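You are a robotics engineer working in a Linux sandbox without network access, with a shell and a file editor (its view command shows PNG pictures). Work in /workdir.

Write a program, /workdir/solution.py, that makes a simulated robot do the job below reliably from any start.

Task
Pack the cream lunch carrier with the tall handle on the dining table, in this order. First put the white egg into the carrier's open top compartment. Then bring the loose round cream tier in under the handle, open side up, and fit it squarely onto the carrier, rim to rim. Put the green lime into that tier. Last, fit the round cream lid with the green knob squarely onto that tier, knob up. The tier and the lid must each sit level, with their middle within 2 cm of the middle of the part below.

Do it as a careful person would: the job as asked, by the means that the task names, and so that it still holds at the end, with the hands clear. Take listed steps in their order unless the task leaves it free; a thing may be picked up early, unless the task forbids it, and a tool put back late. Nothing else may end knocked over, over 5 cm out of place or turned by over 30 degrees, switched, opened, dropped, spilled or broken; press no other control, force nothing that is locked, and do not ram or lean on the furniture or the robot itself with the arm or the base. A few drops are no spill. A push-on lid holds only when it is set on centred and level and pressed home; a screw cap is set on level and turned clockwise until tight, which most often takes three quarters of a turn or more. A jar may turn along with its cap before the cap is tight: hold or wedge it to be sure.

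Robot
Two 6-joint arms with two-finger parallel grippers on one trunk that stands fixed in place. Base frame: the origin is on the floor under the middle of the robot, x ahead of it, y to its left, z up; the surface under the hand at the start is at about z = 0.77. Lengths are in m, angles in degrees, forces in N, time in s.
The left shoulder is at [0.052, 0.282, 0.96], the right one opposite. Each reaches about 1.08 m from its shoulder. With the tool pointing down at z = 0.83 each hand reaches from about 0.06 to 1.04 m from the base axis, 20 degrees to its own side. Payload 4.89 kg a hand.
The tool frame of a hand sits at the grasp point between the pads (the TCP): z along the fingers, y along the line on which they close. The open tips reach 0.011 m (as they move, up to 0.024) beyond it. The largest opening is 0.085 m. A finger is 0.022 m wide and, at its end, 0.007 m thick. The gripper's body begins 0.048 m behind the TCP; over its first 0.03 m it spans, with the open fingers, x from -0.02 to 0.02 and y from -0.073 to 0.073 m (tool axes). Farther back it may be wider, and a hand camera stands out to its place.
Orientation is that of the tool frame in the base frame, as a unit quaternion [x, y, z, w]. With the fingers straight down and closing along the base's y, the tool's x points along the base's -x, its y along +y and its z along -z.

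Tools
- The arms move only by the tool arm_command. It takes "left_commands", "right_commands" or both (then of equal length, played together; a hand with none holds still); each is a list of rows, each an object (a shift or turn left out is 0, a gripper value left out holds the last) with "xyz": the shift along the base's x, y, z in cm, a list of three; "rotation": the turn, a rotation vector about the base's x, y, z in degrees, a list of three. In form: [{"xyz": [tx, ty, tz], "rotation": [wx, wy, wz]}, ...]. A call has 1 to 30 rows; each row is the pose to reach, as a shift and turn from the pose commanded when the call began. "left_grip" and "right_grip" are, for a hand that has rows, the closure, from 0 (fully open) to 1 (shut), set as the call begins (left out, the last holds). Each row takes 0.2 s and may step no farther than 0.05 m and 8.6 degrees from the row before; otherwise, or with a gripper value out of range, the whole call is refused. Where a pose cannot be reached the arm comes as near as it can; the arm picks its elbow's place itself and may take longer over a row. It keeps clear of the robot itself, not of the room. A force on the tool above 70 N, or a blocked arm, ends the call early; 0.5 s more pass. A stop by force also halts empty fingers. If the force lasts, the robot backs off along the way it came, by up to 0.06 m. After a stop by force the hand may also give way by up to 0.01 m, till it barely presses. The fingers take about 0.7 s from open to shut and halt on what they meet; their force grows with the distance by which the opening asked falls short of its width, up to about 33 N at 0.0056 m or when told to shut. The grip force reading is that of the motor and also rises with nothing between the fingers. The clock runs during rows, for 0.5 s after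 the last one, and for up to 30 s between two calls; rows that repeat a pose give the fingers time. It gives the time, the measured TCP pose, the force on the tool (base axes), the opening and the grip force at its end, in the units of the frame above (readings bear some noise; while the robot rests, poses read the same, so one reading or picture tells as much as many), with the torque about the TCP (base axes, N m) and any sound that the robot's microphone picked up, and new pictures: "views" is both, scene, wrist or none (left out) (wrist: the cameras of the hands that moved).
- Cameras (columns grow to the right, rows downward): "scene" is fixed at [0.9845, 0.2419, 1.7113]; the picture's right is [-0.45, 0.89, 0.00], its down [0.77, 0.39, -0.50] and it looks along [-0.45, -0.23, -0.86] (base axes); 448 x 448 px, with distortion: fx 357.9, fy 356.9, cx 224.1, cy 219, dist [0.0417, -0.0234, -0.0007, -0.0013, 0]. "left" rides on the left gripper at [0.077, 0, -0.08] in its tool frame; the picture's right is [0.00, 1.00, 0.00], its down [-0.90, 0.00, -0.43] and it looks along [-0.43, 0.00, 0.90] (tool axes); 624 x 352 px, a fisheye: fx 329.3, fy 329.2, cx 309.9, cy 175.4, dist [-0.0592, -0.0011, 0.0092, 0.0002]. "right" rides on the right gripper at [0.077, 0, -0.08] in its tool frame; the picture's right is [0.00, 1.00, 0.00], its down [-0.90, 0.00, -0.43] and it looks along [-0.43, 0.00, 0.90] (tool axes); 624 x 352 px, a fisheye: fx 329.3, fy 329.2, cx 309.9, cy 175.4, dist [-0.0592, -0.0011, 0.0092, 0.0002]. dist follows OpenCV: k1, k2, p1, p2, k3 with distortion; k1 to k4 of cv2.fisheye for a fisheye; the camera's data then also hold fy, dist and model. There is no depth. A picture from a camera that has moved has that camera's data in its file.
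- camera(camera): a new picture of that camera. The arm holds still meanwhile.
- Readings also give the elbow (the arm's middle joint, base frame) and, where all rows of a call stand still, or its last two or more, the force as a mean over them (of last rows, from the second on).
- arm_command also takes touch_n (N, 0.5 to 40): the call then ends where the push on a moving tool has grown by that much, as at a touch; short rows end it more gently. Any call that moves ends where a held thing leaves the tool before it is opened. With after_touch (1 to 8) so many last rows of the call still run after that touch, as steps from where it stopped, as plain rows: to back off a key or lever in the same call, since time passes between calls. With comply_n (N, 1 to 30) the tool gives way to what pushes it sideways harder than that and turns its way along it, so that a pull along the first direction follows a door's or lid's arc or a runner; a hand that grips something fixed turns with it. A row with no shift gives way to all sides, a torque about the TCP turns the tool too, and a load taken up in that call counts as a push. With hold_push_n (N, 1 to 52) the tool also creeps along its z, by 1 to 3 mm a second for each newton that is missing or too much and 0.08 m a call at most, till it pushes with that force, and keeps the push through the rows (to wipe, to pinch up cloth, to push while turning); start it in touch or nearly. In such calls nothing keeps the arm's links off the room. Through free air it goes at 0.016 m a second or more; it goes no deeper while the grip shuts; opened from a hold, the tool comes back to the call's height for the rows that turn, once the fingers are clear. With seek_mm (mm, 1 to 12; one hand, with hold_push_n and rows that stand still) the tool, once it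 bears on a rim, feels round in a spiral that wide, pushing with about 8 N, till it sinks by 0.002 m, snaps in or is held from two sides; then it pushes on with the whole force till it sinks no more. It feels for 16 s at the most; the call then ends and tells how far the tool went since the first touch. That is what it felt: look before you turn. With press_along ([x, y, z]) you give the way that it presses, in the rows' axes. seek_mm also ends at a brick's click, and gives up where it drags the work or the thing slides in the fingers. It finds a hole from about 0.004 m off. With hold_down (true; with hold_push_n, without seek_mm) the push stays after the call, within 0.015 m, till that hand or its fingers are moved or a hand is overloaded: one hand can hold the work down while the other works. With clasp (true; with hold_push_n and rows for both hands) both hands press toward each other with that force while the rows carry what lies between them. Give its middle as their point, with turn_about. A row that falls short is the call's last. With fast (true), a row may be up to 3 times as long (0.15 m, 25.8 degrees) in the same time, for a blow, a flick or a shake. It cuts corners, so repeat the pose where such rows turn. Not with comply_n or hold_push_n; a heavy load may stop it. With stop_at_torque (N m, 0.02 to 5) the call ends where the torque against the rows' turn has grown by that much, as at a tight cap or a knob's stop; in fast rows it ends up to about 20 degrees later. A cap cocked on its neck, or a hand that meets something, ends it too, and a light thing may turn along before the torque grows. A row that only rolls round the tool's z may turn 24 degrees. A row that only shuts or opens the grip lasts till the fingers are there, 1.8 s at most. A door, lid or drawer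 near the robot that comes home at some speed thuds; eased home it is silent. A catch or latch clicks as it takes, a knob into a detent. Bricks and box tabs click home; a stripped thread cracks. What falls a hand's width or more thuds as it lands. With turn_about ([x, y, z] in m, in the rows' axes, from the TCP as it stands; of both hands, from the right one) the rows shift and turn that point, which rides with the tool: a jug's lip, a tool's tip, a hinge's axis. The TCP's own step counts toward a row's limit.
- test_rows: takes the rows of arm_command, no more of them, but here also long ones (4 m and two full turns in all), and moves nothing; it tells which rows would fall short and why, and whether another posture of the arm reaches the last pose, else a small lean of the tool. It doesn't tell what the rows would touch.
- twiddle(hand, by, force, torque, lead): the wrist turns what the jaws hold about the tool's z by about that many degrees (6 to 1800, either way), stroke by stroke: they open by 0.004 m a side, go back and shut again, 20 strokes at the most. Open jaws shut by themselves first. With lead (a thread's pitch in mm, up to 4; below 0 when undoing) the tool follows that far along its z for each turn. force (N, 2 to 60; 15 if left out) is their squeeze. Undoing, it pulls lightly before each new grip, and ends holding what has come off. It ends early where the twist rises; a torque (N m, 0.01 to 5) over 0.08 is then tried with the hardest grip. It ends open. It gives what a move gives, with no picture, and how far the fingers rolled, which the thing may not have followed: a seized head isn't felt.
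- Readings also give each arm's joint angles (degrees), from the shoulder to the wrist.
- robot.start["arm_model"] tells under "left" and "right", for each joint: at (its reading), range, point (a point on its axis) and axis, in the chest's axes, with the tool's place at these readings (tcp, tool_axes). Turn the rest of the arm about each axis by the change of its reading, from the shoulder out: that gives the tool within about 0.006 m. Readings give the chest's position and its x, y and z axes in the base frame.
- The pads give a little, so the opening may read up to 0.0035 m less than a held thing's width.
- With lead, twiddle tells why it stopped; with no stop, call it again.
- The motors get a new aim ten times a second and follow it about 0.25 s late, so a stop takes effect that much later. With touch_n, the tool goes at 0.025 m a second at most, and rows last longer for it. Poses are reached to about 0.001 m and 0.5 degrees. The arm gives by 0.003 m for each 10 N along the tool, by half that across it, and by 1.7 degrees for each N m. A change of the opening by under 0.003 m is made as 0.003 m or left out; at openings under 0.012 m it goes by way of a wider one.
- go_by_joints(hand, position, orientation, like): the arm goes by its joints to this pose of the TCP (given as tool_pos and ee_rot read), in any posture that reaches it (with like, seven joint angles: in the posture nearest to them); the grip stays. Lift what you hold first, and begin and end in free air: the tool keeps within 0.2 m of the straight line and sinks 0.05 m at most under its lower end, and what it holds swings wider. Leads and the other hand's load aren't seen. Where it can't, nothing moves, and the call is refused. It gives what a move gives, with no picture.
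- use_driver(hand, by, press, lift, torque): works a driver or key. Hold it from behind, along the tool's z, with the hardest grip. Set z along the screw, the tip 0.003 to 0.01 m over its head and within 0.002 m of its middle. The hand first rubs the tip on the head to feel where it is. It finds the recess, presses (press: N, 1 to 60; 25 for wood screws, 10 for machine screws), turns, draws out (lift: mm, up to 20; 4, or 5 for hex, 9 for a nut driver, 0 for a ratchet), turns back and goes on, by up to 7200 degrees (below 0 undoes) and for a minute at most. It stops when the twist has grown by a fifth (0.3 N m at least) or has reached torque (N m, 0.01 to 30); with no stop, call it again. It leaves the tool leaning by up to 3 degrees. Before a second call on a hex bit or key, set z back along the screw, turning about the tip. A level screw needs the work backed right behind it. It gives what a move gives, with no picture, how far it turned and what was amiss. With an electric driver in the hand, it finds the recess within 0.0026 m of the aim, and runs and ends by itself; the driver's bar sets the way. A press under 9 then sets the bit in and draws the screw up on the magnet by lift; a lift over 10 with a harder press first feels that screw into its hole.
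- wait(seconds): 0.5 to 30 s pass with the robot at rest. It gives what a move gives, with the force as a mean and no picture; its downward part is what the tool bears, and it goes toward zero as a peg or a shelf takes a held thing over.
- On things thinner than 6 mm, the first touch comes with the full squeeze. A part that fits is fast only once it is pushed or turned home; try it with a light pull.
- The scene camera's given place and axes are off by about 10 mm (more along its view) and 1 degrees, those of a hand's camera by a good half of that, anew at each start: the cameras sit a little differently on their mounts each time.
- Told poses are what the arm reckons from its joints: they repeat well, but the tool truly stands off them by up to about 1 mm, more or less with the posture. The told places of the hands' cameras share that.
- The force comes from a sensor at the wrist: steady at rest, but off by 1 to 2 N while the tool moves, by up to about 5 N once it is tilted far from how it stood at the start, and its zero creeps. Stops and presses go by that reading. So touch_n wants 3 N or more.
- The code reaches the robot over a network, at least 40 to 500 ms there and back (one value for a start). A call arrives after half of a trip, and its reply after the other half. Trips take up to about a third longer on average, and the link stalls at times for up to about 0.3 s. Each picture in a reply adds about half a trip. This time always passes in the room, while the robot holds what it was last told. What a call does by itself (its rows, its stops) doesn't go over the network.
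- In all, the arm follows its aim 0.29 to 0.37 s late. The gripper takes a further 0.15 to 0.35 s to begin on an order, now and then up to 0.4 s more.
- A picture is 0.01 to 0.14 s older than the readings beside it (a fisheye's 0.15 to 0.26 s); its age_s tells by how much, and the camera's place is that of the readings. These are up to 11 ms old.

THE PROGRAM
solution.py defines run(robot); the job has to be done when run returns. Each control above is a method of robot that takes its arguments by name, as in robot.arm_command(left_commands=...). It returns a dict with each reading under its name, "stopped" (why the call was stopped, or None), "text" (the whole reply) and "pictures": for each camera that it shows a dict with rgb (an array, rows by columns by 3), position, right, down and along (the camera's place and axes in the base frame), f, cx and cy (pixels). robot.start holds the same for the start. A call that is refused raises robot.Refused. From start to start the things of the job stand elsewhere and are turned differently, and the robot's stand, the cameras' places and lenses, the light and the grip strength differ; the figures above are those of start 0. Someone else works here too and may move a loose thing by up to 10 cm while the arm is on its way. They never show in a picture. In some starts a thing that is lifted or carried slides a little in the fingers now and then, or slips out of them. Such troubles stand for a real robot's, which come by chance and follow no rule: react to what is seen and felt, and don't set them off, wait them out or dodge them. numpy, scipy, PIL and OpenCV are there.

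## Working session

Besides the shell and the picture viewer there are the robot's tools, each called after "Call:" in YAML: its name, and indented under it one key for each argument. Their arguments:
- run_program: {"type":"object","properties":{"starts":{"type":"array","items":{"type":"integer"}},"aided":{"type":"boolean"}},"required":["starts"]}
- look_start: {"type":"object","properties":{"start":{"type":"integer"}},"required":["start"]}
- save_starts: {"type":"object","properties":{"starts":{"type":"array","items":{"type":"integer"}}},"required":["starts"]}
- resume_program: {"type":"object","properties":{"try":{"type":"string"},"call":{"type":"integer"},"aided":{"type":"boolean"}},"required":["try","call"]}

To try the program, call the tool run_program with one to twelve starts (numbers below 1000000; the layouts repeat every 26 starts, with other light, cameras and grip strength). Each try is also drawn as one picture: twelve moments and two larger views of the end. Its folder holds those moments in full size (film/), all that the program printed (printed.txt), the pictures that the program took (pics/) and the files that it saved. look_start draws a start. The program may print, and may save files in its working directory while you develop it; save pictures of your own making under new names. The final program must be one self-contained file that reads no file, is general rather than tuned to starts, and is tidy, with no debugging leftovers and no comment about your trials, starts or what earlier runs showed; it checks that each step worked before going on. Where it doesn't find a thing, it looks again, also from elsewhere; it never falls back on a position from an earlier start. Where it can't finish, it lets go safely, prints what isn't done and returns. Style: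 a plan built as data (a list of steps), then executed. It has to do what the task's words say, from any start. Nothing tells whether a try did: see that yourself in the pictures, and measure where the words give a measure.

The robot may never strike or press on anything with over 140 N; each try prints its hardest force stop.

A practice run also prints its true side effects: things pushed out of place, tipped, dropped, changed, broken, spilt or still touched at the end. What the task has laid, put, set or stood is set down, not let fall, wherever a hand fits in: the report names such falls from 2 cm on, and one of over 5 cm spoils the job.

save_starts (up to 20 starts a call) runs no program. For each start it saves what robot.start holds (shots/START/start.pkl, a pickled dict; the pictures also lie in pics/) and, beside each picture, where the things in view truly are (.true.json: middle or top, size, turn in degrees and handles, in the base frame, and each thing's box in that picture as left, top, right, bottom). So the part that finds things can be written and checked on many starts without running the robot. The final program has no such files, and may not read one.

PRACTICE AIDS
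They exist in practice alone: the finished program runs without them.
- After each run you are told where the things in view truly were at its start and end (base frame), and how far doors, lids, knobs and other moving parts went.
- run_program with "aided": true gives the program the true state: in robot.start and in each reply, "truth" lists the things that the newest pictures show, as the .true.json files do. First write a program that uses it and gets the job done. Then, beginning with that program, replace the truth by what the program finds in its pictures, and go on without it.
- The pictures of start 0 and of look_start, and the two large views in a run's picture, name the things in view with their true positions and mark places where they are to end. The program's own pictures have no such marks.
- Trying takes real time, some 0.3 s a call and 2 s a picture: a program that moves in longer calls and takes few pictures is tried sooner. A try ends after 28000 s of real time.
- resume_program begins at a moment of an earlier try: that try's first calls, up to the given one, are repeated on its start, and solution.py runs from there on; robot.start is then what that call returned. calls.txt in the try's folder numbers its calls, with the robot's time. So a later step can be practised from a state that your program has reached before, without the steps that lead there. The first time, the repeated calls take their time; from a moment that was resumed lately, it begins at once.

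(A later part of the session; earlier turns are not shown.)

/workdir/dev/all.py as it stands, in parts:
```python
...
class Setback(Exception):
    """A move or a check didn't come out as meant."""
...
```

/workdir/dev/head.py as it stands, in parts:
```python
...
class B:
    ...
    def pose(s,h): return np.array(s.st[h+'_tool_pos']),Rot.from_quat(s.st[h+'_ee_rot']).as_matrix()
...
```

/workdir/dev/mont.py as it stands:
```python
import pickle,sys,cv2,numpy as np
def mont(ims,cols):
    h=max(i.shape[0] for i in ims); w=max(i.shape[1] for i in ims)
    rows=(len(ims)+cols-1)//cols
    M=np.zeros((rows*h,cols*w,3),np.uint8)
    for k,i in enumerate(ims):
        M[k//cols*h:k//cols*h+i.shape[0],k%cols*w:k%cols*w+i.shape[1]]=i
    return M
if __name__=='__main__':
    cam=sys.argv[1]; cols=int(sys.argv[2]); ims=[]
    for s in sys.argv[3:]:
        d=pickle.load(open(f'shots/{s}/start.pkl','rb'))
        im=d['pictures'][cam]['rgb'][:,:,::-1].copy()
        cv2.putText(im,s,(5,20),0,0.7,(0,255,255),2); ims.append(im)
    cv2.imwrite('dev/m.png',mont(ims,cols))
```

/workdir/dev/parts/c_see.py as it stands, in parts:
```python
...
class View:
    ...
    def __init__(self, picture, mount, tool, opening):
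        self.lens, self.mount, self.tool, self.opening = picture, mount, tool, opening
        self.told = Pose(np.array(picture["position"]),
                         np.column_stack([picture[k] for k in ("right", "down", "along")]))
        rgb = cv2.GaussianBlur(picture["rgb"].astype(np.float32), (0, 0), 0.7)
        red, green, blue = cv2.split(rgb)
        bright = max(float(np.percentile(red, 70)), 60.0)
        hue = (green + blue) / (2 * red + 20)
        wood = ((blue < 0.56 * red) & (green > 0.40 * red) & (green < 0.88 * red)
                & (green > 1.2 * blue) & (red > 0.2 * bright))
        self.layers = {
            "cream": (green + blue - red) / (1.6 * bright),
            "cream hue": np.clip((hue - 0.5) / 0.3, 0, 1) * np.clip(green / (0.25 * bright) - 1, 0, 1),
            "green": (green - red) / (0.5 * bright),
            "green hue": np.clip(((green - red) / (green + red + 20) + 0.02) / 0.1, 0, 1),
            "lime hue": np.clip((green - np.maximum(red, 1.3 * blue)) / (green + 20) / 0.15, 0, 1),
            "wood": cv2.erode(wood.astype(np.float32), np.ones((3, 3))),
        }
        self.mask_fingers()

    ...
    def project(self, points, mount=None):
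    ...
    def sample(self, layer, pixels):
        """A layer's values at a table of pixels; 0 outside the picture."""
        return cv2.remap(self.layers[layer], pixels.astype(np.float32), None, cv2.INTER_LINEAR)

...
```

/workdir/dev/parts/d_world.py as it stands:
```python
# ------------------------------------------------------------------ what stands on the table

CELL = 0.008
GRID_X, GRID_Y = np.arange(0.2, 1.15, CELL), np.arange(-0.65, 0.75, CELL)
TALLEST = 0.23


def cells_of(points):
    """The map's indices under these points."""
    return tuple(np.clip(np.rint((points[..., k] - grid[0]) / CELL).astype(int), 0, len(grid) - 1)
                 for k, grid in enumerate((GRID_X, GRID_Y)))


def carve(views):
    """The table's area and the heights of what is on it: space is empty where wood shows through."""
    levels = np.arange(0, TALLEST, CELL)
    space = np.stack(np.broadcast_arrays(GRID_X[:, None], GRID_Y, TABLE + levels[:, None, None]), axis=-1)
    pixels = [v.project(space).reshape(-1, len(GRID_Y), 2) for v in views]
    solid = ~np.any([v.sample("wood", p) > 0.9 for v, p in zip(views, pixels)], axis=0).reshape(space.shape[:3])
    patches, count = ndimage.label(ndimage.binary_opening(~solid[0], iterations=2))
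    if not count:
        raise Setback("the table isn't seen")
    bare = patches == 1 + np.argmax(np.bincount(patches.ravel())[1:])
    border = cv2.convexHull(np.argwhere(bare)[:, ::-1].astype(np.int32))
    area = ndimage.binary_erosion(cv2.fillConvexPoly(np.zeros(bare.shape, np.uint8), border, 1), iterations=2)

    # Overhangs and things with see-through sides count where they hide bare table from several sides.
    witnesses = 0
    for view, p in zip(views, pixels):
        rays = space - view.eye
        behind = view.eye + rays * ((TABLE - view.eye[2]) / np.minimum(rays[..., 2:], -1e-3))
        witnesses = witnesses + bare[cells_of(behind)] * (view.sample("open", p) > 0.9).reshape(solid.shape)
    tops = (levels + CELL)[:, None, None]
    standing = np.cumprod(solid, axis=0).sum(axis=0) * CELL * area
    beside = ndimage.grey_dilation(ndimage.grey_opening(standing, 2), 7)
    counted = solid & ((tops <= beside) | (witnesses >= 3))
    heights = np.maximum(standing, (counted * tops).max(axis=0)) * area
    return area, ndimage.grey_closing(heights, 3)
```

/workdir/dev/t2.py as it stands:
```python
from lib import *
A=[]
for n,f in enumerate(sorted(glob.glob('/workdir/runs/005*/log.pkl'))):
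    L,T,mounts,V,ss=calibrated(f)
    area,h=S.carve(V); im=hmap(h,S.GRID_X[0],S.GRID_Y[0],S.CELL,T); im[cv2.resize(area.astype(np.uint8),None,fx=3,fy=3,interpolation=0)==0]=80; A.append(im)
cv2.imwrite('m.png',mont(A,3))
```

View /workdir/start0/pics/000_scene.png

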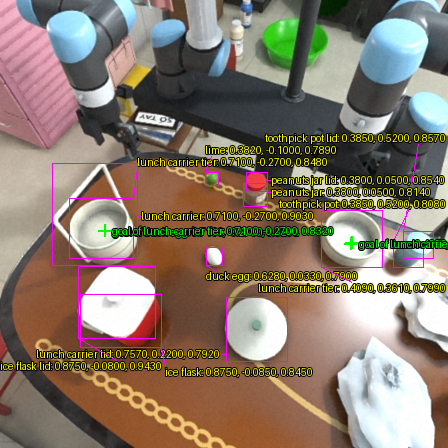

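```bash
cd /workdir; cat solution.py; ls runs/004_start0 runs/004_start0/film; cat runs/004_start0/printed.txt | head -80; python3 -c "
import pickle,json
d=pickle.load(open('shots/0/start.pkl','rb'))
print(d.keys()); print(json.dumps(d['arm_model']))
"
```

```text
import numpy as np, pickle
from scipy.spatial.transform import Rotation as Rot, Slerp
def ori(az, tilt=0, roll=0):
    R0=np.diag([-1.,1,-1])
    return Rot.from_euler('z',az,degrees=True).as_matrix()@Rot.from_euler('y',-tilt,degrees=True).as_matrix()@R0@Rot.from_euler('z',roll,degrees=True).as_matrix()
class B:
    def __init__(s,r): s.r=r; s.st=dict(r.start); s.log=[]
    def pose(s,h): return np.array(s.st[h+'_tool_pos']),Rot.from_quat(s.st[h+'_ee_rot']).as_matrix()
    def up(s,d):
        s.st.update(d); return d
    def move(s,h,p,R,grip=None,**k):
        while True:
            p0,R0=s.pose(h); dp=np.array(p)-p0; w=Rot.from_matrix(R@R0.T).as_rotvec(degrees=True)
            n=max(1,int(np.ceil(max(np.linalg.norm(dp)/0.04,np.linalg.norm(w)/8))))
            rows=[{'xyz':list(dp*100*i/n),'rotation':list(w*i/n)} for i in range(1,n+1)][:29]
            rows.append(rows[-1])
            a={h+'_commands':rows}
            if grip is not None: a[h+'_grip']=grip
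            d=s.up(s.r.arm_command(**a,**k))
            if n<=29 or d['stopped']: break
        p1,R1=s.pose(h)
        print(h,'err',np.round((p1-p)*1000,1),round(np.degrees(Rot.from_matrix(R@R1.T).magnitude()),2),d['stopped'],s.st[h+'_joint angles'],s.st[h+'_ft_force'],d['time_s'])
        return d
    def snap(s,c):
        d=s.r.camera(camera=c); s.log.append((c,d['pictures'][c],{k:v for k,v in s.st.items() if k not in('pictures','text')},d.get('truth'))); return d
    def look(s,h,target,az,elev,dist):
        R=ori(az,90-elev-25.5)
        along=R@np.array([-.43,0,.9]); along/=np.linalg.norm(along)
        p=np.array(target)-dist*along-R@np.array([.077,0,-.08])
        s.move(h,p,R); return s.snap(h)

def run(robot):
    b=B(robot)
    for c in ('scene','left','right'): b.log.append((c,robot.start['pictures'][c],{k:v for k,v in b.st.items() if k not in('pictures','text')},robot.start.get('truth')))
    for h in ('right','left'):
        p,R=b.pose(h); b.move(h,[p[0],p[1],1.16],R)
    b.move('right',[0.42,-0.42,1.16],ori(0))
    for x,y,a in ((0.76,0.10,45),(0.74,0.36,-90),(0.38,0.36,0)):
        b.move('left',[x,y,1.16],ori(a)); b.snap('left')
    b.move('left',[0.30,0.62,1.28],ori(0)); b.snap('scene')
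    for x,y,a in ((0.68,-0.42,90),(0.72,-0.08,-90),(0.60,0.08,60),(0.40,0.10,0),(0.40,-0.22,0)):
        b.move('right',[x,y,1.16],ori(a)); b.snap('right')
    pickle.dump(b.log,open('log.pkl','wb'))
runs/004_start0:
calls.txt
film
film.png
log.pkl
pics
printed.txt
solution.py

runs/004_start0/film:
00_0s.png
01_18s.png
02_37s.png
03_49s.png
04_66s.png
05_85s.png
06_96s.png
07_118s.png
08_136s.png
09_152s.png
10_184s.png
11_216s.png
left err [-0.2  0.   0.4] 0.2 None [-16.0, -11.4, 0.0, 104.1, 104.2, 73.6, -54.5] [-0.7, 0.8, -0.6] 2.1
left err [ 0.1 -0.1  0.1] 0.33 None [13.5, 8.6, 0.0, 94.5, 123.7, 61.7, -51.0] [-0.5, 2.2, -0.3] 4.5
left err [-0.3  0.4 -0.8] 0.19 None [-16.1, -11.6, 0.0, 104.5, 104.6, 73.5, -54.5] [-0.3, 0.2, 0.0] 7.1
right err [-0.5  0.4 -0.4] 0.0 None [20.0, 10.7, 0.0, 84.5, 95.3, 90.0, 20.0] [1.0, 0.1, 0.3] 8.8
right err [ 0.5 -0.2  0.2] 0.05 None [27.9, 34.5, 0.0, 73.1, 107.5, 90.0, -22.1] [0.7, -0.2, 0.4] 11.0
right err [-0.1 -0.1  0.3] 0.1 None [27.9, 43.9, 0.0, 81.6, 125.4, 90.0, -22.0] [0.7, -0.1, 1.4] 18.1
grip 0.038 0.042 15.1 [0.6, 0.0, 1.5]
right err [-0.4 -0.3 -0.1] 0.1 None [27.9, 40.0, 0.0, 79.6, 119.6, 90.0, -22.0] [0.3, -0.6, -1.0] 21.5
right err [0.2 0.  0. ] 0.1 None [24.5, 21.2, 0.0, 96.9, 118.0, 90.0, -25.5] [-0.1, 0.5, -0.5] 23.3
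right err [-0.4  0.  -0.1] 0.08 None [-2.7, -0.7, 0.0, 127.3, 134.6, 81.2, -47.1] [0.3, 0.7, -1.4] 25.4
right err [0.6 0.1 0.4] 0.13 None [-26.8, 8.7, 0.0, 113.8, 110.7, 67.8, -119.2] [0.4, -0.2, -1.1] 27.4
right err [ 0.3  0.4 -0.5] 0.13 None [-20.7, 27.2, 0.0, 89.2, 107.0, 66.7, -112.7] [0.4, -0.6, -0.3] 29.1
left err [-0.1 -0.3  0.4] 0.19 None [13.5, 8.7, 0.0, 94.3, 123.4, 61.7, -51.2] [0.1, 1.4, 0.2] 31.8
right err [0.1 0.  0.3] 0.13 None [-11.2, 27.0, 0.0, 91.8, 113.7, 65.5, -102.4] [0.7, -0.5, -0.5] 37.1
over [0.7101, -0.31, 0.9213] 0.042 15.4 [0.7, -0.5, -0.5] [0.07, 0.1, 0.08]
       duck egg [0.71, -0.307, 0.914] -90.0 25 [0.884, 0.944]
       lunch carrier tier [0.409, 0.361, 0.799] 43.0 0 [0.77, 0.829]
       lunch carrier tier [0.71, -0.27, 0.848] 180.0 0 [0.819, 0.878]
       lime [0.382, -0.1, 0.789] 168.0 0 [0.77, 0.808]
       lunch carrier lid [0.757, 0.22, 0.792] -108.0 0 [0.77, 0.815]
       lunch carrier [0.71, -0.27, 0.903] 180.0 0 [0.77, 1.037]
right err [ 0.6  0.8 -0.3] 0.13 None [-9.8, 30.9, 0.0, 94.7, 121.1, 65.4, -100.9] [0.4, -0.3, -1.0] 40.3
right err [-0.1  0.1  9.2] 0.38 stopped in row 1 (right hand): the force on the tool changed by as much as was asked; the commanded pose now lies on the row's line, as far along as the tool got [-9.8, 31.8, 0.0, 94.9, 121.8, 65.7, -100.8] [0.8, 0.1, -0.3] 41.7
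down [0.7099, -0.2949, 0.8582] 0.042 14.8 [0.8, 0.1, -0.3] [0.03, 0.09, 0.05]
       duck egg [0.71, -0.292, 0.851] -90.0 24 [0.821, 0.881]
       lunch carrier tier [0.409, 0.361, 0.799] 43.0 0 [0.77, 0.829]
       lunch carrier tier [0.71, -0.27, 0.848] 180.0 0 [0.819, 0.878]
       lime [0.382, -0.1, 0.789] 168.0 0 [0.77, 0.808]
       lunch carrier lid [0.757, 0.22, 0.792] -108.0 0 [0.77, 0.815]
       lunch carrier [0.71, -0.27, 0.903] 180.0 0 [0.77, 1.037]
grip 0.055 0.0549 0.0 [0.4, 0.3, -0.5]
open [0.7099, -0.2948, 0.8583] 0.0549 0.0 [0.4, 0.3, -0.5] [0.03, 0.08, 0.06]
       duck egg [0.711, -0.285, 0.849] -89.0 0 [0.829, 0.868]
       lunch carrier tier [0.409, 0.361, 0.799] 43.0 0 [0.77, 0.829]
       lunch carrier tier [0.711, -0.273, 0.848] -180.0 0 [0.819, 0.878]
       lime [0.382, -0.1, 0.789] 168.0 0 [0.77, 0.808]
       lunch carrier lid [0.757, 0.22, 0.792] -108.0 0 [0.77, 0.815]
       lunch carrier [0.71, -0.27, 0.903] 180.0 0 [0.77, 1.037]
right err [ 0.1 -0.   0.3] 0.08 None [-12.1, 27.5, 0.0, 92.3, 114.3, 65.6, -103.4] [1.3, 0.3, -0.6] 44.9
right err [-0.4 -0.9  0.2] 0.16 None [-21.6, 26.1, 0.0, 87.3, 103.8, 66.9, -113.6] [0.7, -0.3, -0.5] 46.5
out [0.7096, -0.4309, 0.9492] 0.0549 0.0 [0.7, -0.3, -0.5] [0.08, 0.12, 0.07]
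       duck egg [0.711, -0.285, 0.849] -89.0 0 [0.829, 0.868]
       lunch carrier tier [0.409, 0.361, 0.799] 43.0 0 [0.77, 0.829]
       lunch carrier tier [0.711, -0.273, 0.848] -180.0 0 [0.819, 0.878]
       lime [0.382, -0.1, 0.789] 168.0 0 [0.77, 0.808]
       lunch carrier lid [0.757, 0.22, 0.792] -108.0 0 [0.77, 0.815]
       lunch carrier [0.71, -0.27, 0.903] 180.0 0 [0.77, 1.037]
right err [ 0.4  0.5 -0.6] 0.18 None [-22.1, -3.2, 0.0, 120.2, 121.8, 78.8, -66.5] [0.5, -0.1, -0.1] 48.8
right err [ 0.   0.2 -0.1] 0.26 None [2.2, -2.9, 0.0, 117.6, 114.8, 90.1, 2.2] [0.1, -0.9, 0.2] 50.8
left err [-0.1  0.3  0.2] 0.23 None [-22.7, -11.3, 0.0, 96.3, 94.6, 72.4, -61.3] [-0.2, 1.4, -0.1] 53.7
left err [-0.3  0.  -0.6] 0.15 None [-44.7, 6.4, 0.0, 77.6, 86.0, 70.1, -84.5] [0.3, 2.0, -0.1] 56.0
right err [ 0.2  0.1 -0.1] 0.41 None [55.1, 42.4, 0.0, 58.8, 101.0, 89.8, 69.9] [1.0, -0.9, 0.0] 59.8
right err [ 0.2 -0.1  0.5] 0.46 None [55.2, 49.1, 0.0, 68.4, 117.9, 90.0, 70.5] [0.5, 0.0, 1.0] 66.4
grip 0 0.0081 32.8 [-0.2, 0.0, 1.1]
right err [-0.2 -0.3  0. ] 0.26 None [55.3, 42.4, 0.0, 58.9, 101.1, 90.3, 70.1] [1.2, -0.4, -1.6] 70.1
right err [-0.4 -0.1 -0.3] 0.26 None [21.6, 4.9, 0.0, 91.2, 96.2, 89.8, 21.6] [-0.3, 0.3, -1.0] 73.2
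left err [-0.1  0.1  0.3] 0.33 None [-22.9, -10.8, 0.0, 110.6, 109.4, 72.0, -61.5] [0.5, 1.2, -0.3] 75.5
left err [0.3 0.8 0.6] 0.2 None [-8.4, -2.2, 0.0, 119.7, 96.7, 22.2, -112.3] [0.7, 1.8, 0.1] 78.2
held [0.4996, -0.0998, 1.0996] 0.0081 32.6 [0.3, -0.1, -1.0] [-0.04, 0.03, 0.0]
       duck egg [0.711, -0.285, 0.849] -89.0 0 [0.829, 0.868]
       lunch carrier tier [0.495, -0.027, 1.084] 61.0 0 [1.054, 1.113]
       lunch carrier tier [0.711, -0.273, 0.848] -180.0 0 [0.819, 0.878]
       lime [0.382, -0.1, 0.789] 168.0 0 [0.77, 0.808]
       lunch carrier lid [0.757, 0.22, 0.792] -108.0 0 [0.77, 0.815]
       lunch carrier [0.71, -0.27, 0.903] 180.0 0 [0.77, 1.037]
left err [ 0.4 -0.6 -0.4] 0.18 None [-20.9, -13.2, 0.0, 110.8, 105.1, 50.5, -78.2] [-0.8, 1.0, -1.0] 80.5
right err [0.1 0.1 0.4] 0.11 None [-7.8, -1.2, 0.0, 122.6, 121.5, 90.1, -7.8] [0.1, 0.4, -0.9] 83.0
right err [ 0.  -1.  -0.1] 0.11 None [-22.1, 3.9, 0.0, 117.5, 121.4, 90.1, -22.1] [-0.3, -0.3, -0.2] 84.6
right err [-0.1  0.9 -0.8] 0.0 None [-16.2, 25.3, 0.0, 89.5, 114.8, 90.0, -16.2] [0.5, -0.7, -0.9] 86.5
left err [ 0.2 -0.3  0.2] 0.34 None [13.6, 8.7, 0.0, 94.2, 123.3, 61.8, -50.9] [-0.2, 1.6, -0.9] 88.9
before [0.7099, -0.4694, 0.9379] 0.0081 32.8 [0.4, -0.1, -1.1] [-0.06, 0.05, -0.01]
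       duck egg [0.711, -0.285, 0.849] -89.0 0 [0.829, 0.868]
       lunch carrier tier [0.705, -0.396, 0.922] 61.0 0 [0.892, 0.952]
       lunch carrier tier [0.711, -0.273, 0.848] -180.0 0 [0.819, 0.878]
       lime [0.382, -0.1, 0.789] 168.0 0 [0.77, 0.808]
       lunch carrier lid [0.757, 0.22, 0.792] -108.0 0 [0.77, 0.815]
       lunch carrier [0.71, -0.27, 0.903] 180.0 0 [0.77, 1.037]
off [-0.0049  0.0734 -0.0159]
right err [-0.1 -0.2 -0.3] 0.0 None [-16.1, 26.0, 0.0, 88.5, 114.5, 90.0, -16.1] [-0.3, -0.1, -0.7] 90.2
right err [ 0.1  1.  -0.1] 0.0 None [-5.0, 26.3, 0.0, 87.9, 114.2, 90.0, -5.0] [0.2, -1.1, -0.8] 96.1
dict_keys(['stopped', 'text', 'time_s', 'left_tool_pos', 'left_ee_rot', 'left_ft_force', 'left_torque', 'left_grip_width', 'left_grasp_force', 'left_joint angles', 'left_elbow', 'right_tool_pos', 'right_ee_rot', 'right_ft_force', 'right_torque', 'right_grip_width', 'right_grasp_force', 'right_joint angles', 'right_elbow', 'chest position', 'chest axes', 'pictures', 'arm_model'])
{"left": {"at": [3.65, -6.12, 0.0, 96.36, 90.29, 90.08, 3.52], "range": [[-170.0, 170.0], [-95.0, 112.0], [0.0, 0.0], [2.0, 164.0], [-66.0, 273.0], [-170.0, 170.0], [-175.0, 175.0]], "point": [[0.06, 0.42, 0.0], [0.0512, 0.2823, 0.0], [0.0512, 0.2823, 0.0], [0.0143, 0.4159, 0.4226], [0.4055, 0.3909, 0.4209], [0.3974, 0.2642, 0.4209], [0.4973, 0.258, 0.321]], "axis": [[0.0, 0.0, -1.0], [0.0637, 0.998, 0.0], [0.0, 0.0, 0.0], [0.0637, 0.998, 0.0], [-0.0637, -0.998, 0.0], [0.998, -0.0637, 0.0009], [-0.001, -0.0013, 1.0]], "slides": [false, false, false, false, false, false, false], "tcp": [0.4975, 0.2581, 0.179], "tool_axes": [[-1.0, 0.0022, -0.001], [0.0022, 1.0, 0.0013], [0.001, 0.0013, -1.0]]}, "right": {"at": [5.03, 7.32, 0.0, 92.45, 99.79, 89.97, 5.03], "range": [[-170.0, 170.0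], [-95.0, 112.0], [0.0, 0.0], [2.0, 164.0], [-66.0, 273.0], [-170.0, 170.0], [-175.0, 175.0]], "point": [[0.06, -0.42, 0.0], [0.0479, -0.2825, 0.0], [0.0479, -0.2825, 0.0], [0.1133, -0.4083, 0.4215], [0.4981, -0.3744, 0.355], [0.487, -0.2479, 0.355], [0.5867, -0.2391, 0.2551]], "axis": [[0.0, 0.0, 1.0], [-0.0876, 0.9962, 0.0], [0.0, 0.0, 0.0], [-0.0876, 0.9962, 0.0], [0.0876, -0.9962, 0.0], [-0.9962, -0.0876, -0.0004], [0.0004, 0.0006, -1.0]], "slides": [false, false, false, false, false, false, false], "tcp": [0.5867, -0.239, 0.113], "tool_axes": [[-1.0, 0.0, -0.0004], [0.0, 1.0, 0.0006], [0.0004, 0.0006, -1.0]]}}
```

View /workdir/runs/004_start0/film.png

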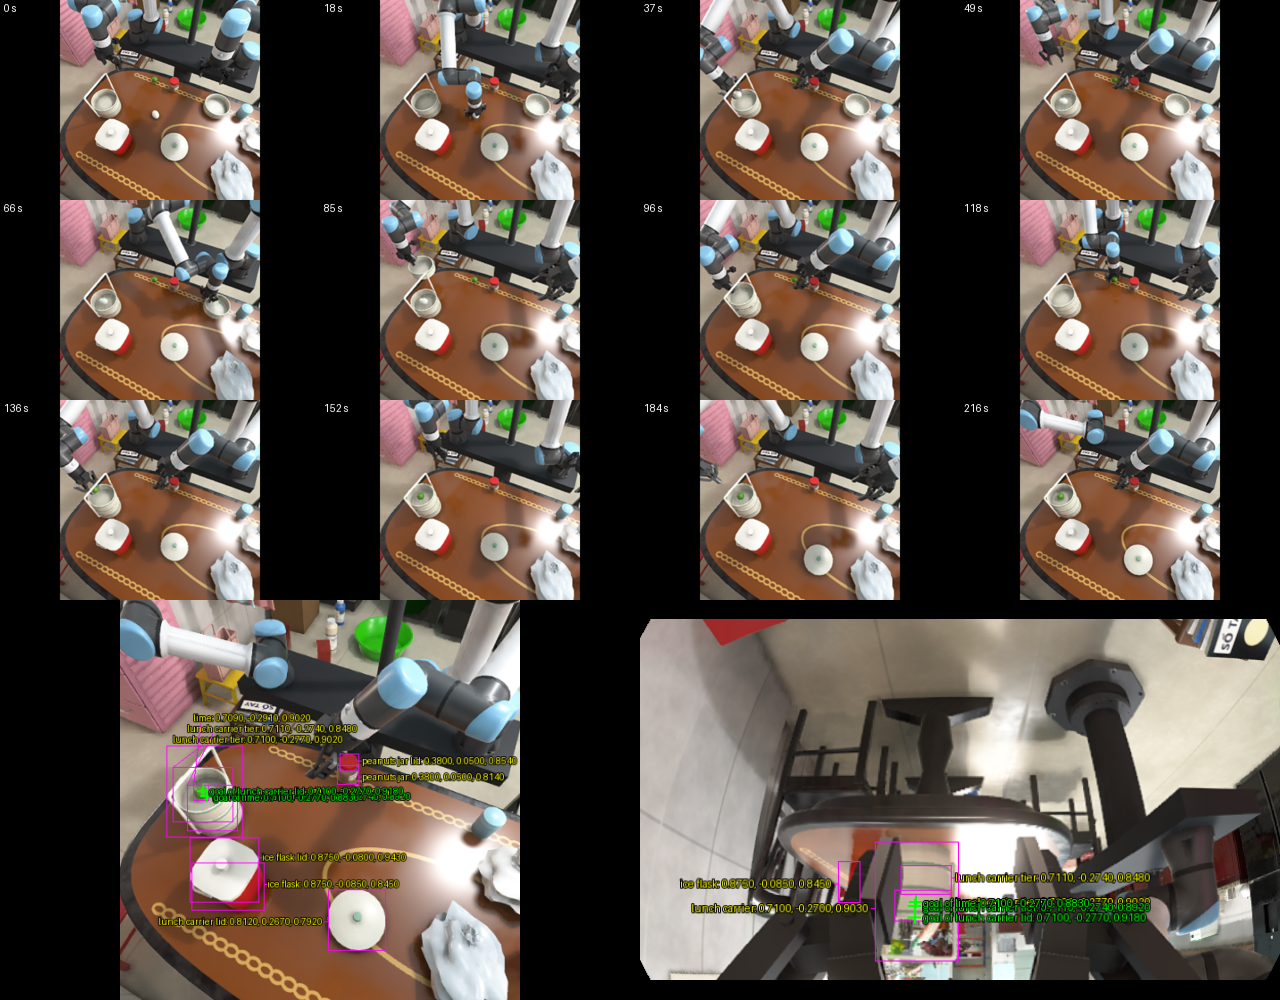

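```bash
cd /workdir; sed -n 80,260p runs/004_start0/printed.txt | grep -v "^       " ; cat dev/table.py; python3 dev/table.py 2>&1 | head -60
```

```text
right err [ 0.1  1.  -0.1] 0.0 None [-5.0, 26.3, 0.0, 87.9, 114.2, 90.0, -5.0] [0.2, -1.1, -0.8] 96.1
in [0.715, -0.3424, 0.9379] 0.0081 33.2 [0.2, -1.1, -0.8] [0.09, 0.01, -0.01]
right err [ 0.4 -0.1 15.4] 0.16 stopped in row 1 (right hand): the force on the tool changed by as much as was asked; the commanded pose now lies on the row's line, as far along as the tool got [-5.1, 27.4, 0.0, 89.4, 116.9, 89.9, -5.1] [-0.3, 0.2, 0.8] 98.1
down [0.7153, -0.3435, 0.9184] 0.0081 32.9 [-0.3, 0.2, 0.8] [-0.02, -0.11, 0.02]
grip 0.025 0.0252 0.0 [-0.5, 0.3, 0.7]
open [0.7153, -0.3434, 0.9184] 0.0252 0.0 [-0.5, 0.3, 0.7] [-0.05, -0.08, 0.0]
right err [-0.1 -0.1  0. ] 0.16 None [-5.5, 24.9, 0.0, 86.1, 111.0, 89.9, -5.5] [0.3, -0.4, 0.0] 101.3
up [0.7152, -0.3485, 0.9634] 0.0252 0.0 [0.3, -0.4, 0.0] [0.06, 0.03, -0.02]
right err [-0.1 -0.5  0.6] 0.41 None [-12.0, 23.9, 0.0, 85.1, 108.7, 90.2, -12.0] [-0.2, 0.1, 0.1] 102.7
out [0.7152, -0.4239, 0.979] 0.0252 0.1 [-0.2, 0.1, 0.1] [-0.02, -0.03, -0.01]
right err [-0.1  0.8 -0.5] 0.11 None [-16.1, -0.6, 0.0, 112.1, 111.6, 90.0, -16.1] [0.7, 0.1, -0.5] 104.6
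right err [-0.2  0.2 -0.2] 0.0 None [12.0, -5.2, 0.0, 116.3, 111.2, 90.0, 12.1] [0.3, -0.6, 0.1] 106.7
left err [-0.4 -0.5  0.4] 0.26 None [-21.1, -13.3, 0.0, 110.8, 104.8, 50.4, -78.4] [-0.2, 1.1, -1.1] 109.0
right err [ 0.  -0.3  0. ] 0.25 None [27.6, 0.6, 0.0, 122.3, 122.8, 90.0, -32.2] [0.3, -0.1, 1.0] 111.5
right err [ 0.4 -0.2 -0.3] 0.28 None [27.6, 16.5, 0.0, 130.5, 146.8, 90.0, -32.7] [0.0, -0.3, -0.1] 117.7
grip 0.038 0.0403 7.2 [0.1, -0.4, -0.2]
right err [-0.9  0.2  0.5] 0.28 None [27.7, -1.2, 0.0, 120.6, 119.7, 90.0, -32.1] [0.4, -0.4, -0.8] 121.7
right err [ 0.5  0.1 -0.6] 0.26 None [-2.7, -4.8, 0.0, 122.6, 125.7, 81.3, -47.3] [-0.5, 0.1, -1.0] 123.9
right err [ 0.  -0.1 -0.1] 0.27 None [-26.8, 5.3, 0.0, 109.7, 103.2, 67.9, -118.9] [0.2, 0.4, -0.6] 125.9
right err [ 0.1 -0.1 -0.1] 0.28 None [-20.7, 24.7, 0.0, 85.0, 100.0, 66.6, -113.0] [0.2, -0.6, -1.3] 127.8
left err [ 0.3 -0.2 -0.1] 0.23 None [13.4, 8.6, 0.0, 94.5, 123.7, 61.5, -51.3] [-0.8, 1.7, -0.7] 130.2
right err [ 0.  -0.4  0.7] 0.32 None [-11.3, 24.0, 0.0, 88.5, 107.6, 65.5, -102.3] [0.1, -0.8, -0.9] 135.5
over [0.71, -0.3104, 0.9707] 0.0403 7.3 [0.1, -0.8, -0.9] [0.14, 0.02, 0.03]
right err [-0.4 -0.4 -0.6] 0.25 None [-9.8, 27.3, 0.0, 92.0, 114.7, 65.6, -100.8] [0.0, -0.3, -0.8] 138.7
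right err [ 0.  -0.1 13.4] 0.25 stopped in row 1 (right hand): the force on the tool changed by as much as was asked; the commanded pose now lies on the row's line, as far along as the tool got [-9.8, 27.8, 0.0, 92.4, 115.5, 65.6, -100.7] [0.0, 0.1, -1.0] 139.9
down [0.71, -0.2951, 0.9114] 0.04 7.2 [0.0, 0.1, -1.0] [0.04, 0.02, 0.03]
grip 0.055 0.0552 0.1 [0.4, 0.4, 0.2]
open [0.7098, -0.2952, 0.9125] 0.0552 0.1 [0.4, 0.4, 0.2] [0.07, 0.07, 0.06]
right err [ 0.1 -0.2 -0.3] 0.41 None [-12.3, 24.3, 0.0, 88.6, 107.2, 65.2, -103.5] [-0.2, 0.4, 0.0] 143.1
right err [-0.2  0.5  0.3] 0.19 None [-21.4, 23.9, 0.0, 83.1, 97.4, 67.0, -113.3] [0.2, 0.4, -0.7] 144.6
out [0.7098, -0.4295, 0.9983] 0.0552 0.1 [0.2, 0.4, -0.7] [0.01, 0.04, 0.03]
right err [ 0.2 -0.1 -0.7] 0.29 None [-22.2, -6.3, 0.0, 115.2, 113.9, 78.7, -66.6] [0.3, 0.0, 0.4] 146.8
right err [-0.2 -0.5  0.1] 0.34 None [2.0, -5.4, 0.0, 112.1, 106.6, 89.8, 1.8] [0.0, 0.1, 0.4] 148.9
left err [-0.5  0.2  0.3] 0.3 None [-26.0, -18.5, 0.0, 101.2, 91.1, 71.6, -64.6] [-0.2, 0.6, -0.6] 152.0
left err [ 0.5 -0.1 -0.3] 0.16 None [-44.7, 6.6, 0.0, 77.3, 85.7, 70.0, -84.3] [-0.7, 1.6, 0.3] 154.2
right err [ 0.1 -0.1 -0.6] 0.33 None [32.8, 16.2, 0.0, 92.4, 128.4, 91.1, 2.7] [0.2, -0.2, 0.0] 156.9
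right err [ 0.2 -0.4 -0.1] 0.11 None [35.3, 53.9, 0.0, 61.5, 155.3, 93.5, 4.1] [-0.4, -1.3, -0.1] 159.4
right err [-0.3 -0.5  1. ] 0.21 None [35.4, 61.4, 0.0, 62.8, 164.2, 93.5, 4.1] [0.4, 0.1, -0.2] 164.3
grip 0 0.0 24.5 [0.4, 0.0, 0.2]
right err [-0.   0.7 -0. ] 0.21 None [35.4, 51.0, 0.0, 59.1, 150.1, 93.5, 4.2] [-0.2, -0.5, -0.4] 168.4
right err [ 0.4  0.1 -0.3] 0.23 None [17.1, -1.8, 0.0, 118.6, 152.0, 69.6, -26.1] [0.5, -0.1, -0.2] 171.4
left err [-0.6  0.  -0.3] 0.46 None [-22.5, -10.6, 0.0, 110.4, 109.2, 72.7, -61.1] [0.2, 1.1, -0.1] 173.7
left err [ 0.1 -0.   0.3] 0.23 None [-5.9, 4.2, 0.0, 118.3, 107.4, 21.3, -106.2] [0.3, 2.0, -0.7] 176.4
held [0.5203, -0.0501, 1.0797] 0.0 24.9 [0.5, 0.1, -0.8] [0.04, -0.01, 0.05]
left err [ 0.4 -0.1  0.3] 0.22 None [-21.0, -13.1, 0.0, 110.6, 104.6, 50.5, -78.5] [0.0, 1.3, -0.7] 178.6
right err [-0.6  0.4  0.3] 0.26 None [-19.7, -9.8, 0.0, 131.4, 121.9, 49.9, -89.7] [0.1, 0.1, -0.7] 180.7
right err [ 0.  -0.6 -0.5] 0.35 None [-31.3, 4.8, 0.0, 110.7, 92.0, 57.0, -128.3] [-0.4, -0.4, -1.1] 182.3
right err [0.5 0.1 0.2] 0.28 None [-24.2, 26.4, 0.0, 83.5, 91.2, 54.2, -119.9] [0.1, -0.4, -0.1] 184.2
left err [-0.5 -0.6 -0.7] 0.11 None [13.5, 8.7, 0.0, 94.5, 123.6, 61.6, -51.1] [-0.7, 1.8, -0.6] 186.5
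before [0.7101, -0.4104, 0.9894] 0.0 25.1 [0.3, -0.1, -0.6] [0.07, 0.09, 0.07]
off [ 0.1019  0.6774 -0.1974]
right err [0.3 0.8 0.3] 0.61 None [-28.6, 13.8, 0.0, 100.5, 92.1, 55.2, -125.8] [0.9, 0.4, -1.3] 188.2
right err [-1.1 16.  -1.3] 0.35 None [-59.5, 70.0, 0.0, 1.1, 35.5, 71.1, -155.7] [0.6, -0.1, -0.9] 209.7
in [0.607, -0.9314, 0.9879] 0.0 24.9 [0.6, -0.1, -0.9] [0.1, 0.11, 0.11]
right err [-1.1  6.9 10.3] 0.48 None [-59.9, 70.5, 0.0, 2.8, 37.8, 71.1, -155.6] [1.8, 0.8, -0.8] 211.4
down [0.607, -0.9405, 0.9695] 0.0 25.1 [1.8, 0.8, -0.8] [-0.02, 0.23, 0.21]
grip 0.045 0.0451 0.1 [0.6, 0.7, -0.1]
open [0.607, -0.9405, 0.9689] 0.0451 0.1 [0.6, 0.7, -0.1] [-0.06, 0.11, 0.1]
right err [ -1.1  38.4 -23.6] 0.63 None [-60.1, 70.9, 0.0, 1.9, 37.4, 71.1, -155.7] [0.0, -0.4, -0.5] 214.4
right err [ -2.1 127.1 -58.7] 0.71 None [-60.1, 71.2, 0.0, 1.2, 37.1, 71.1, -155.7] [0.3, 0.1, -0.3] 215.3
out [0.6049, -0.9434, 0.9702] 0.0451 0.1 [0.3, 0.1, -0.3] [0.03, 0.08, 0.07]
import json,pickle,glob,sys
import numpy as np
for s in range(40):
    try: d=pickle.load(open(f'shots/{s}/start.pkl','rb'))
    except: continue
    th={}
    for c in ('scene','left','right'):
        for t in json.load(open(f'shots/{s}/pics/000_{c}.true.json'))['things']:
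            if 'centre' in t: th[(t['name'],tuple(t['centre']))]=t
    print('==',s,'L',d['left_tool_pos'],'R',d['right_tool_pos'],'cam',d['pictures']['scene']['position'],d['pictures']['scene']['rgb'].shape, 'chest', d['chest position'])
    for (n,c),t in sorted(th.items()):
        if n in('duck egg','lime') or 'lunch' in n or s<3 or len(sys.argv)>1: print('   ',n,c,t['size'],t['yaw'],t['tilt'],t['foot_top_z'])
== 0 L [0.4976, 0.258, 1.139] R [0.5868, -0.2394, 1.073] cam [0.9845 0.2419 1.7113] (448, 448, 3) chest [0.0, 0.0001, 0.9601]
    duck egg (0.628, 0.033, 0.79) [0.058, 0.042, 0.039] -130.0 0 [0.77, 0.809]
    ice flask (0.875, -0.085, 0.845) [0.16, 0.144, 0.15] 180.0 0 [0.77, 0.92]
    ice flask lid (0.875, -0.08, 0.943) [0.142, 0.142, 0.045] 180.0 0 [0.92, 0.965]
    lime (0.382, -0.1, 0.789) [0.043, 0.043, 0.038] 168.0 0 [0.77, 0.808]
    lunch carrier (0.71, -0.27, 0.903) [0.193, 0.156, 0.267] 180.0 0 [0.77, 1.037]
    lunch carrier lid (0.757, 0.22, 0.792) [0.158, 0.158, 0.045] -108.0 0 [0.77, 0.815]
    lunch carrier tier (0.409, 0.361, 0.799) [0.156, 0.156, 0.059] 43.0 0 [0.77, 0.829]
    lunch carrier tier (0.71, -0.27, 0.848) [0.156, 0.156, 0.059] 180.0 0 [0.819, 0.878]
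    peanuts jar (0.38, 0.05, 0.814) [0.07, 0.07, 0.088] 180.0 0 [0.77, 0.858]
    peanuts jar lid (0.38, 0.05, 0.854) [0.06, 0.059, 0.015] 180.0 0 [0.846, 0.861]
    toothpick pot (0.385, 0.52, 0.808) [0.064, 0.064, 0.075] 180.0 0 [0.77, 0.845]
    toothpick pot lid (0.385, 0.52, 0.857) [0.066, 0.066, 0.037] 180.0 0 [0.839, 0.876]
== 1 L [0.551, 0.3216, 1.0786] R [0.5229, -0.2034, 1.1046] cam [0.931  0.6192 1.5885] (448, 448, 3) chest [-0.0001, 0.0, 0.9601]
    duck egg (0.753, -0.072, 0.79) [0.058, 0.042, 0.039] 174.0 0 [0.77, 0.809]
    knotted prawn cracker bag (0.575, 0.68, 0.812) [0.2, 0.2, 0.084] -160.0 0 [0.77, 0.854]
    lime (0.432, 0.002, 0.789) [0.043, 0.043, 0.038] -136.0 0 [0.77, 0.808]
    lunch carrier (0.76, -0.22, 0.903) [0.193, 0.156, 0.267] 180.0 0 [0.77, 1.037]
    lunch carrier lid (0.888, 0.187, 0.792) [0.158, 0.158, 0.045] -176.0 0 [0.77, 0.815]
    lunch carrier tier (0.486, 0.269, 0.799) [0.156, 0.156, 0.059] -24.0 0 [0.77, 0.829]
    lunch carrier tier (0.76, -0.22, 0.848) [0.156, 0.156, 0.059] 180.0 0 [0.819, 0.878]
    peanuts jar (0.43, 0.1, 0.814) [0.07, 0.07, 0.088] 180.0 0 [0.77, 0.858]
    peanuts jar lid (0.43, 0.1, 0.854) [0.06, 0.059, 0.015] 180.0 0 [0.846, 0.861]
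    toothpick pot (0.435, 0.57, 0.808) [0.064, 0.064, 0.075] 180.0 0 [0.77, 0.845]
    toothpick pot lid (0.435, 0.57, 0.857) [0.066, 0.066, 0.037] 180.0 0 [0.839, 0.876]
== 2 L [0.6093, 0.3102, 1.0807] R [0.6376, -0.2566, 1.0782] cam [ 1.0721 -0.503   1.4855] (448, 448, 3) chest [-0.0001, 0.0, 0.96]
    duck egg (0.691, -0.103, 0.79) [0.058, 0.042, 0.039] 127.0 0 [0.77, 0.809]
    ice flask (0.875, -0.085, 0.845) [0.16, 0.144, 0.15] 180.0 0 [0.77, 0.92]
    ice flask lid (0.875, -0.08, 0.943) [0.142, 0.142, 0.045] 180.0 0 [0.92, 0.965]
    knotted prawn cracker bag (0.525, 0.63, 0.812) [0.2, 0.2, 0.084] -160.0 0 [0.77, 0.854]
    knotted rice cake bag (0.79, 0.54, 0.826) [0.27, 0.2, 0.112] -160.0 0 [0.77, 0.882]
    lime (0.453, -0.163, 0.789) [0.043, 0.043, 0.038] -146.0 0 [0.77, 0.808]
    lunch carrier (0.71, -0.27, 0.903) [0.193, 0.156, 0.267] 180.0 0 [0.77, 1.037]
    lunch carrier lid (0.815, 0.195, 0.792) [0.158, 0.158, 0.045] -71.0 0 [0.77, 0.815]
    lunch carrier tier (0.402, 0.316, 0.799) [0.156, 0.156, 0.059] -38.0 0 [0.77, 0.829]
    lunch carrier tier (0.71, -0.27, 0.848) [0.156, 0.156, 0.059] 180.0 0 [0.819, 0.878]
    peanuts jar (0.38, 0.05, 0.814) [0.07, 0.07, 0.088] 180.0 0 [0.77, 0.858]
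    peanuts jar lid (0.38, 0.05, 0.854) [0.06, 0.059, 0.015] 180.0 0 [0.846, 0.861]
    toothpick pot (0.385, 0.52, 0.808) [0.064, 0.064, 0.075] 180.0 0 [0.77, 0.845]
    toothpick pot lid (0.385, 0.52, 0.857) [0.066, 0.066, 0.037] 180.0 0 [0.839, 0.876]
== 3 L [0.5201, 0.3011, 1.1522] R [0.5404, -0.1484, 1.0423] cam [ 1.3188 -0.7988  1.6668] (448, 448, 3) chest [-0.0001, 0.0001, 0.9602]
    duck egg (0.672, 0.039, 0.79) [0.058, 0.042, 0.039] -101.0 0 [0.77, 0.809]
    lime (0.483, 0.067, 0.789) [0.043, 0.043, 0.038] 29.0 0 [0.77, 0.808]
    lunch carrier (0.71, -0.27, 0.903) [0.193, 0.156, 0.267] 180.0 0 [0.77, 1.037]
    lunch carrier lid (0.823, 0.199, 0.792) [0.158, 0.158, 0.045] 26.0 0 [0.77, 0.815]
    lunch carrier tier (0.364, 0.223, 0.799) [0.156, 0.156, 0.059] 51.0 0 [0.77, 0.829]
    lunch carrier tier (0.71, -0.27, 0.848) [0.156, 0.156, 0.059] 180.0 0 [0.819, 0.878]
== 4 L [0.5034, 0.3624, 1.1401] R [0.5479, -0.1178, 1.1118] cam [ 0.9469 -0.5186  1.5281] (448, 448, 3) chest [0.0001, -0.0003, 0.9601]
    duck egg (0.727, 0.109, 0.79) [0.058, 0.042, 0.039] -1.0 0 [0.77, 0.809]
    lime (0.604, 0.036, 0.789) [0.043, 0.043, 0.038] -87.0 0 [0.77, 0.808]
    lunch carrier (0.76, -0.22, 0.903) [0.193, 0.156, 0.267] 180.0 0 [0.77, 1.037]
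    lunch carrier lid (0.727, 0.296, 0.792) [0.158, 0.158, 0.045] -33.0 0 [0.77, 0.815]
    lunch carrier tier (0.423, 0.356, 0.799) [0.156, 0.156, 0.059] 166.0 0 [0.77, 0.829]
    lunch carrier tier (0.76, -0.22, 0.848) [0.156, 0.156, 0.059] -180.0 0 [0.819, 0.878]
== 5 L [0.4897, 0.2726, 1.1421] R [0.5736, -0.209, 1.1368] cam [1.2331 0.7915 2.3064] (448, 448, 3) chest [-0.0, -0.0003, 0.9599]
    duck egg (0.603, 0.055, 0.79) [0.058, 0.042, 0.039] 16.0 0 [0.77, 0.809]
    lime (0.604, -0.098, 0.789) [0.043, 0.043, 0.038] 143.0 0 [0.77, 0.808]
    lunch carrier (0.71, -0.22, 0.903) [0.193, 0.156, 0.267] 180.0 0 [0.77, 1.037]
    lunch carrier lid (0.834, 0.198, 0.792) [0.158, 0.158, 0.045] 178.0 0 [0.77, 0.815]
    lunch carrier tier (0.431, 0.413, 0.799) [0.156, 0.156, 0.059] -136.0 0 [0.77, 0.829]
```

```bash
cd /workdir/dev; python3 - <<'E'
import re
p='parts/c_see.py'; s=open(p).read()
s=s.replace('''            "wood": cv2.erode(''','''            "red": ((green < 0.42 * red) & (blue > 0.7 * green) & (red > 0.4 * bright)).astype(np.float32),
            "wood": cv2.erode(''')
open(p,'w').write(s)
open('parts/d_world.py','w').write('''# ------------------------------------------------------------------ what stands on the table

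CELL = 0.008
GRID_X, GRID_Y = np.arange(0.2, 1.15, CELL), np.arange(-0.65, 0.75, CELL)
LEVELS = np.arange(0, 0.23, CELL)


def cells_of(points):
    """The map's indices under these points."""
    return tuple(np.clip(np.rint((points[..., k] - grid[0]) / CELL).astype(int), 0, len(grid) - 1)
                 for k, grid in enumerate((GRID_X, GRID_Y)))


def carve(views, sightings):
    """The table's area, and the heights of all on it but the sighted things.

    Space is empty where wood shows through it.  What is left counts if it reaches down to the table,
    overhangs something that does, or is a red cap, as a see-through jar shows nothing else.
    """
    space = np.stack(np.broadcast_arrays(GRID_X[:, None], GRID_Y, TABLE + LEVELS[:, None, None]), axis=-1)
    pixels = [v.project(space).reshape(-1, len(GRID_Y), 2) for v in views]

    def votes(layer):
        return np.sum([v.sample(layer, p) > 0.9 for v, p in zip(views, pixels)], axis=0).reshape(space.shape[:3])

    solid = votes("wood") == 0
    patches, count = ndimage.label(ndimage.binary_opening(~solid[0], iterations=2))
    if not count:
        raise Setback("the table isn't seen")
    bare = patches == 1 + np.argmax(np.bincount(patches.ravel())[1:])
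    border = cv2.convexHull(np.argwhere(bare)[:, ::-1].astype(np.int32))
    area = ndimage.binary_erosion(cv2.fillConvexPoly(np.zeros(bare.shape, np.uint8), border, 1), iterations=2)
    solid &= area
    for s in sightings:
        solid &= np.linalg.norm(space[0, ..., :2] - s.pose.at[:2], axis=-1) > 1.2 * s.shape.radius + 0.015

    tops = (LEVELS + CELL)[:, None, None]
    standing = ndimage.grey_opening(np.cumprod(solid, axis=0).sum(axis=0) * CELL, 2)
    counted = solid & ((tops <= ndimage.grey_dilation(standing, 7)) | (votes("red") >= 2))
    return area, ndimage.grey_closing((counted * tops).max(axis=0), 3)


''')
E
sed -i 's/S.carve(V)/S.carve(V,ss)/' t2.py; time python3 t2.py
```

```text
real	0m4.662s
user	0m4.544s
sys	0m0.356s
```

View /workdir/dev/m.png

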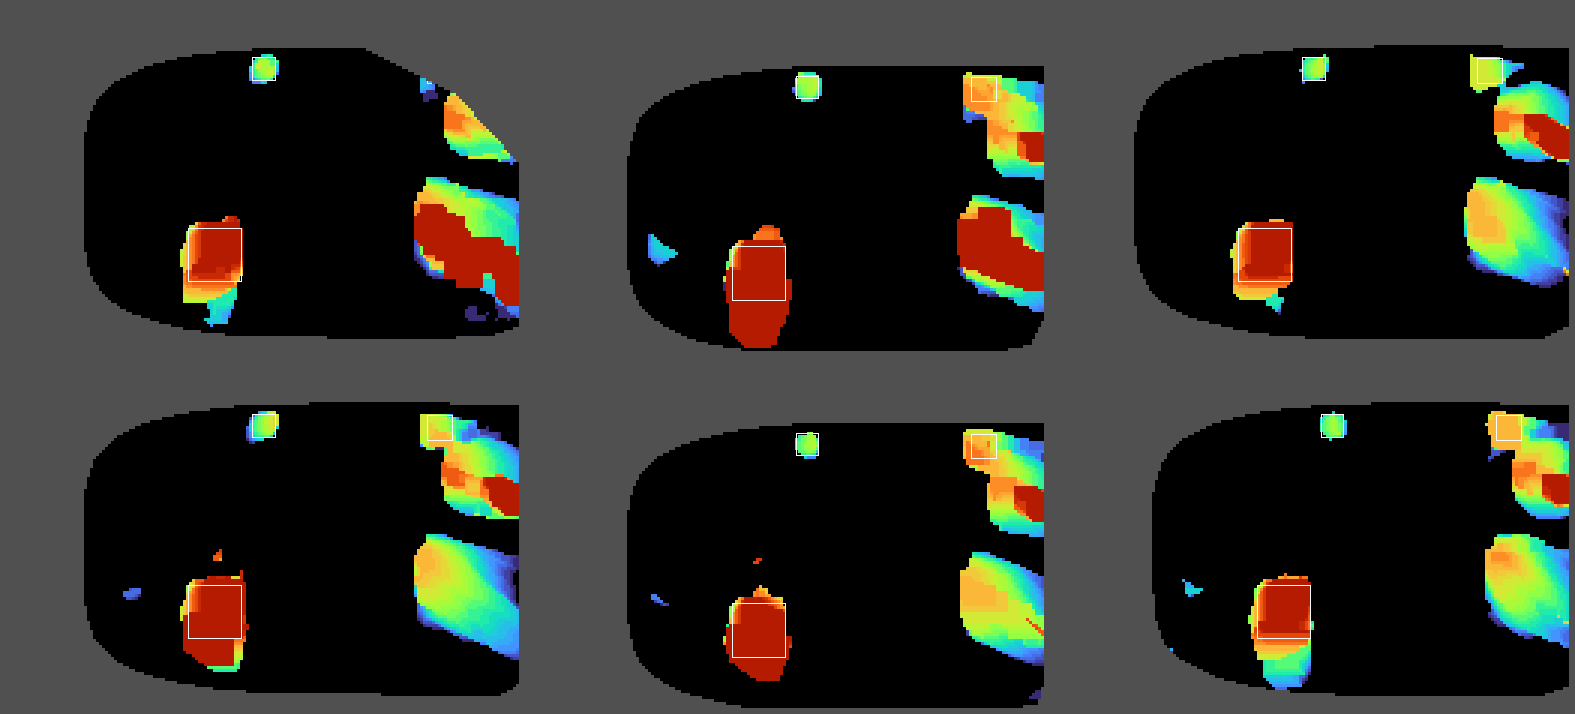

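```bash
cd /workdir/dev; python3 - <<'E'
p='parts/d_world.py'; s=open(p).read()
s=s.replace("return area, ndimage.grey_closing((counted * tops).max(axis=0), 3)","return area, ndimage.grey_opening(ndimage.grey_closing((counted * tops).max(axis=0), 3), 3)")
open(p,'w').write(s)
E
python3 - <<'E'
import sys; sys.path.insert(0,'/workdir/dev')
from lib import *
L=pickle.load(open('/workdir/runs/004_start0/log.pkl','rb'))
for i,l in enumerate(L): print(i,l[0],l[2].get(l[0]+'_tool_pos'))
ims=[L[i][1]['rgb'][:,:,::-1] for i in (3,4,5,6,7,8,9,10,11,19,20,21,33,34,35,36,37,38) if L[i][0]!='scene']
cv2.imwrite('/workdir/dev/m.png',mont(ims,3))
E
```

```text
0 left [0.5991, 0.0347, 1.1275]
1 right [0.6285, 0.0328, 0.9502]
2 right [0.6279, 0.0329, 0.7973]
3 right [0.6276, 0.0327, 0.8499]
4 right [0.7093, -0.4199, 0.9285]
5 left [0.599, 0.0347, 1.1279]
6 left [0.5991, 0.0347, 1.1279]
7 right [0.7099, -0.2949, 0.8582]
8 left [0.599, 0.0348, 1.1279]
9 left [0.599, 0.0343, 1.1279]
10 right [0.7096, -0.4309, 0.9492]
11 right [0.3899, 0.2891, 0.9549]
12 right [0.3899, 0.2889, 0.8155]
13 right [0.3899, 0.2888, 0.8155]
14 right [0.3895, 0.2887, 0.955]
15 left [0.5003, 0.1229, 1.0828]
16 left [0.5003, 0.1229, 1.0828]
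17 left [0.5993, 0.0344, 1.1277]
18 right [0.7099, -0.4694, 0.9379]
19 left [0.5991, 0.0348, 1.1277]
20 right [0.715, -0.3424, 0.9379]
21 left [0.5991, 0.0347, 1.1277]
22 right [0.7153, -0.3435, 0.9184]
23 left [0.5991, 0.0348, 1.1278]
24 left [0.599, 0.0347, 1.1278]
25 left [0.5991, 0.0345, 1.1278]
26 right [0.382, -0.1003, 0.93]
27 right [0.3811, -0.0998, 0.9505]
28 right [0.7104, -0.4194, 0.978]
29 left [0.5994, 0.0348, 1.1274]
30 left [0.5995, 0.0348, 1.1273]
31 right [0.71, -0.2951, 0.9114]
32 left [0.5994, 0.0348, 1.1274]
33 left [0.5995, 0.0345, 1.1274]
34 right [0.7098, -0.4295, 0.9983]
35 right [0.7494, 0.2151, 0.9221]
36 right [0.7489, 0.215, 0.8232]
37 right [0.7489, 0.215, 0.8232]
38 right [0.7492, 0.2162, 0.9722]
39 left [0.5301, 0.1071, 1.0625]
40 left [0.5301, 0.1071, 1.0625]
41 left [0.5986, 0.0341, 1.1268]
42 right [0.7101, -0.4104, 0.9894]
43 left [0.5986, 0.0348, 1.1267]
44 right [0.607, -0.9314, 0.9879]
45 left [0.5986, 0.0349, 1.1267]
46 right [0.607, -0.9405, 0.9695]
47 left [0.5986, 0.0348, 1.1267]
48 left [0.5986, 0.0347, 1.1267]
49 right [0.6049, -0.9434, 0.9702]
```

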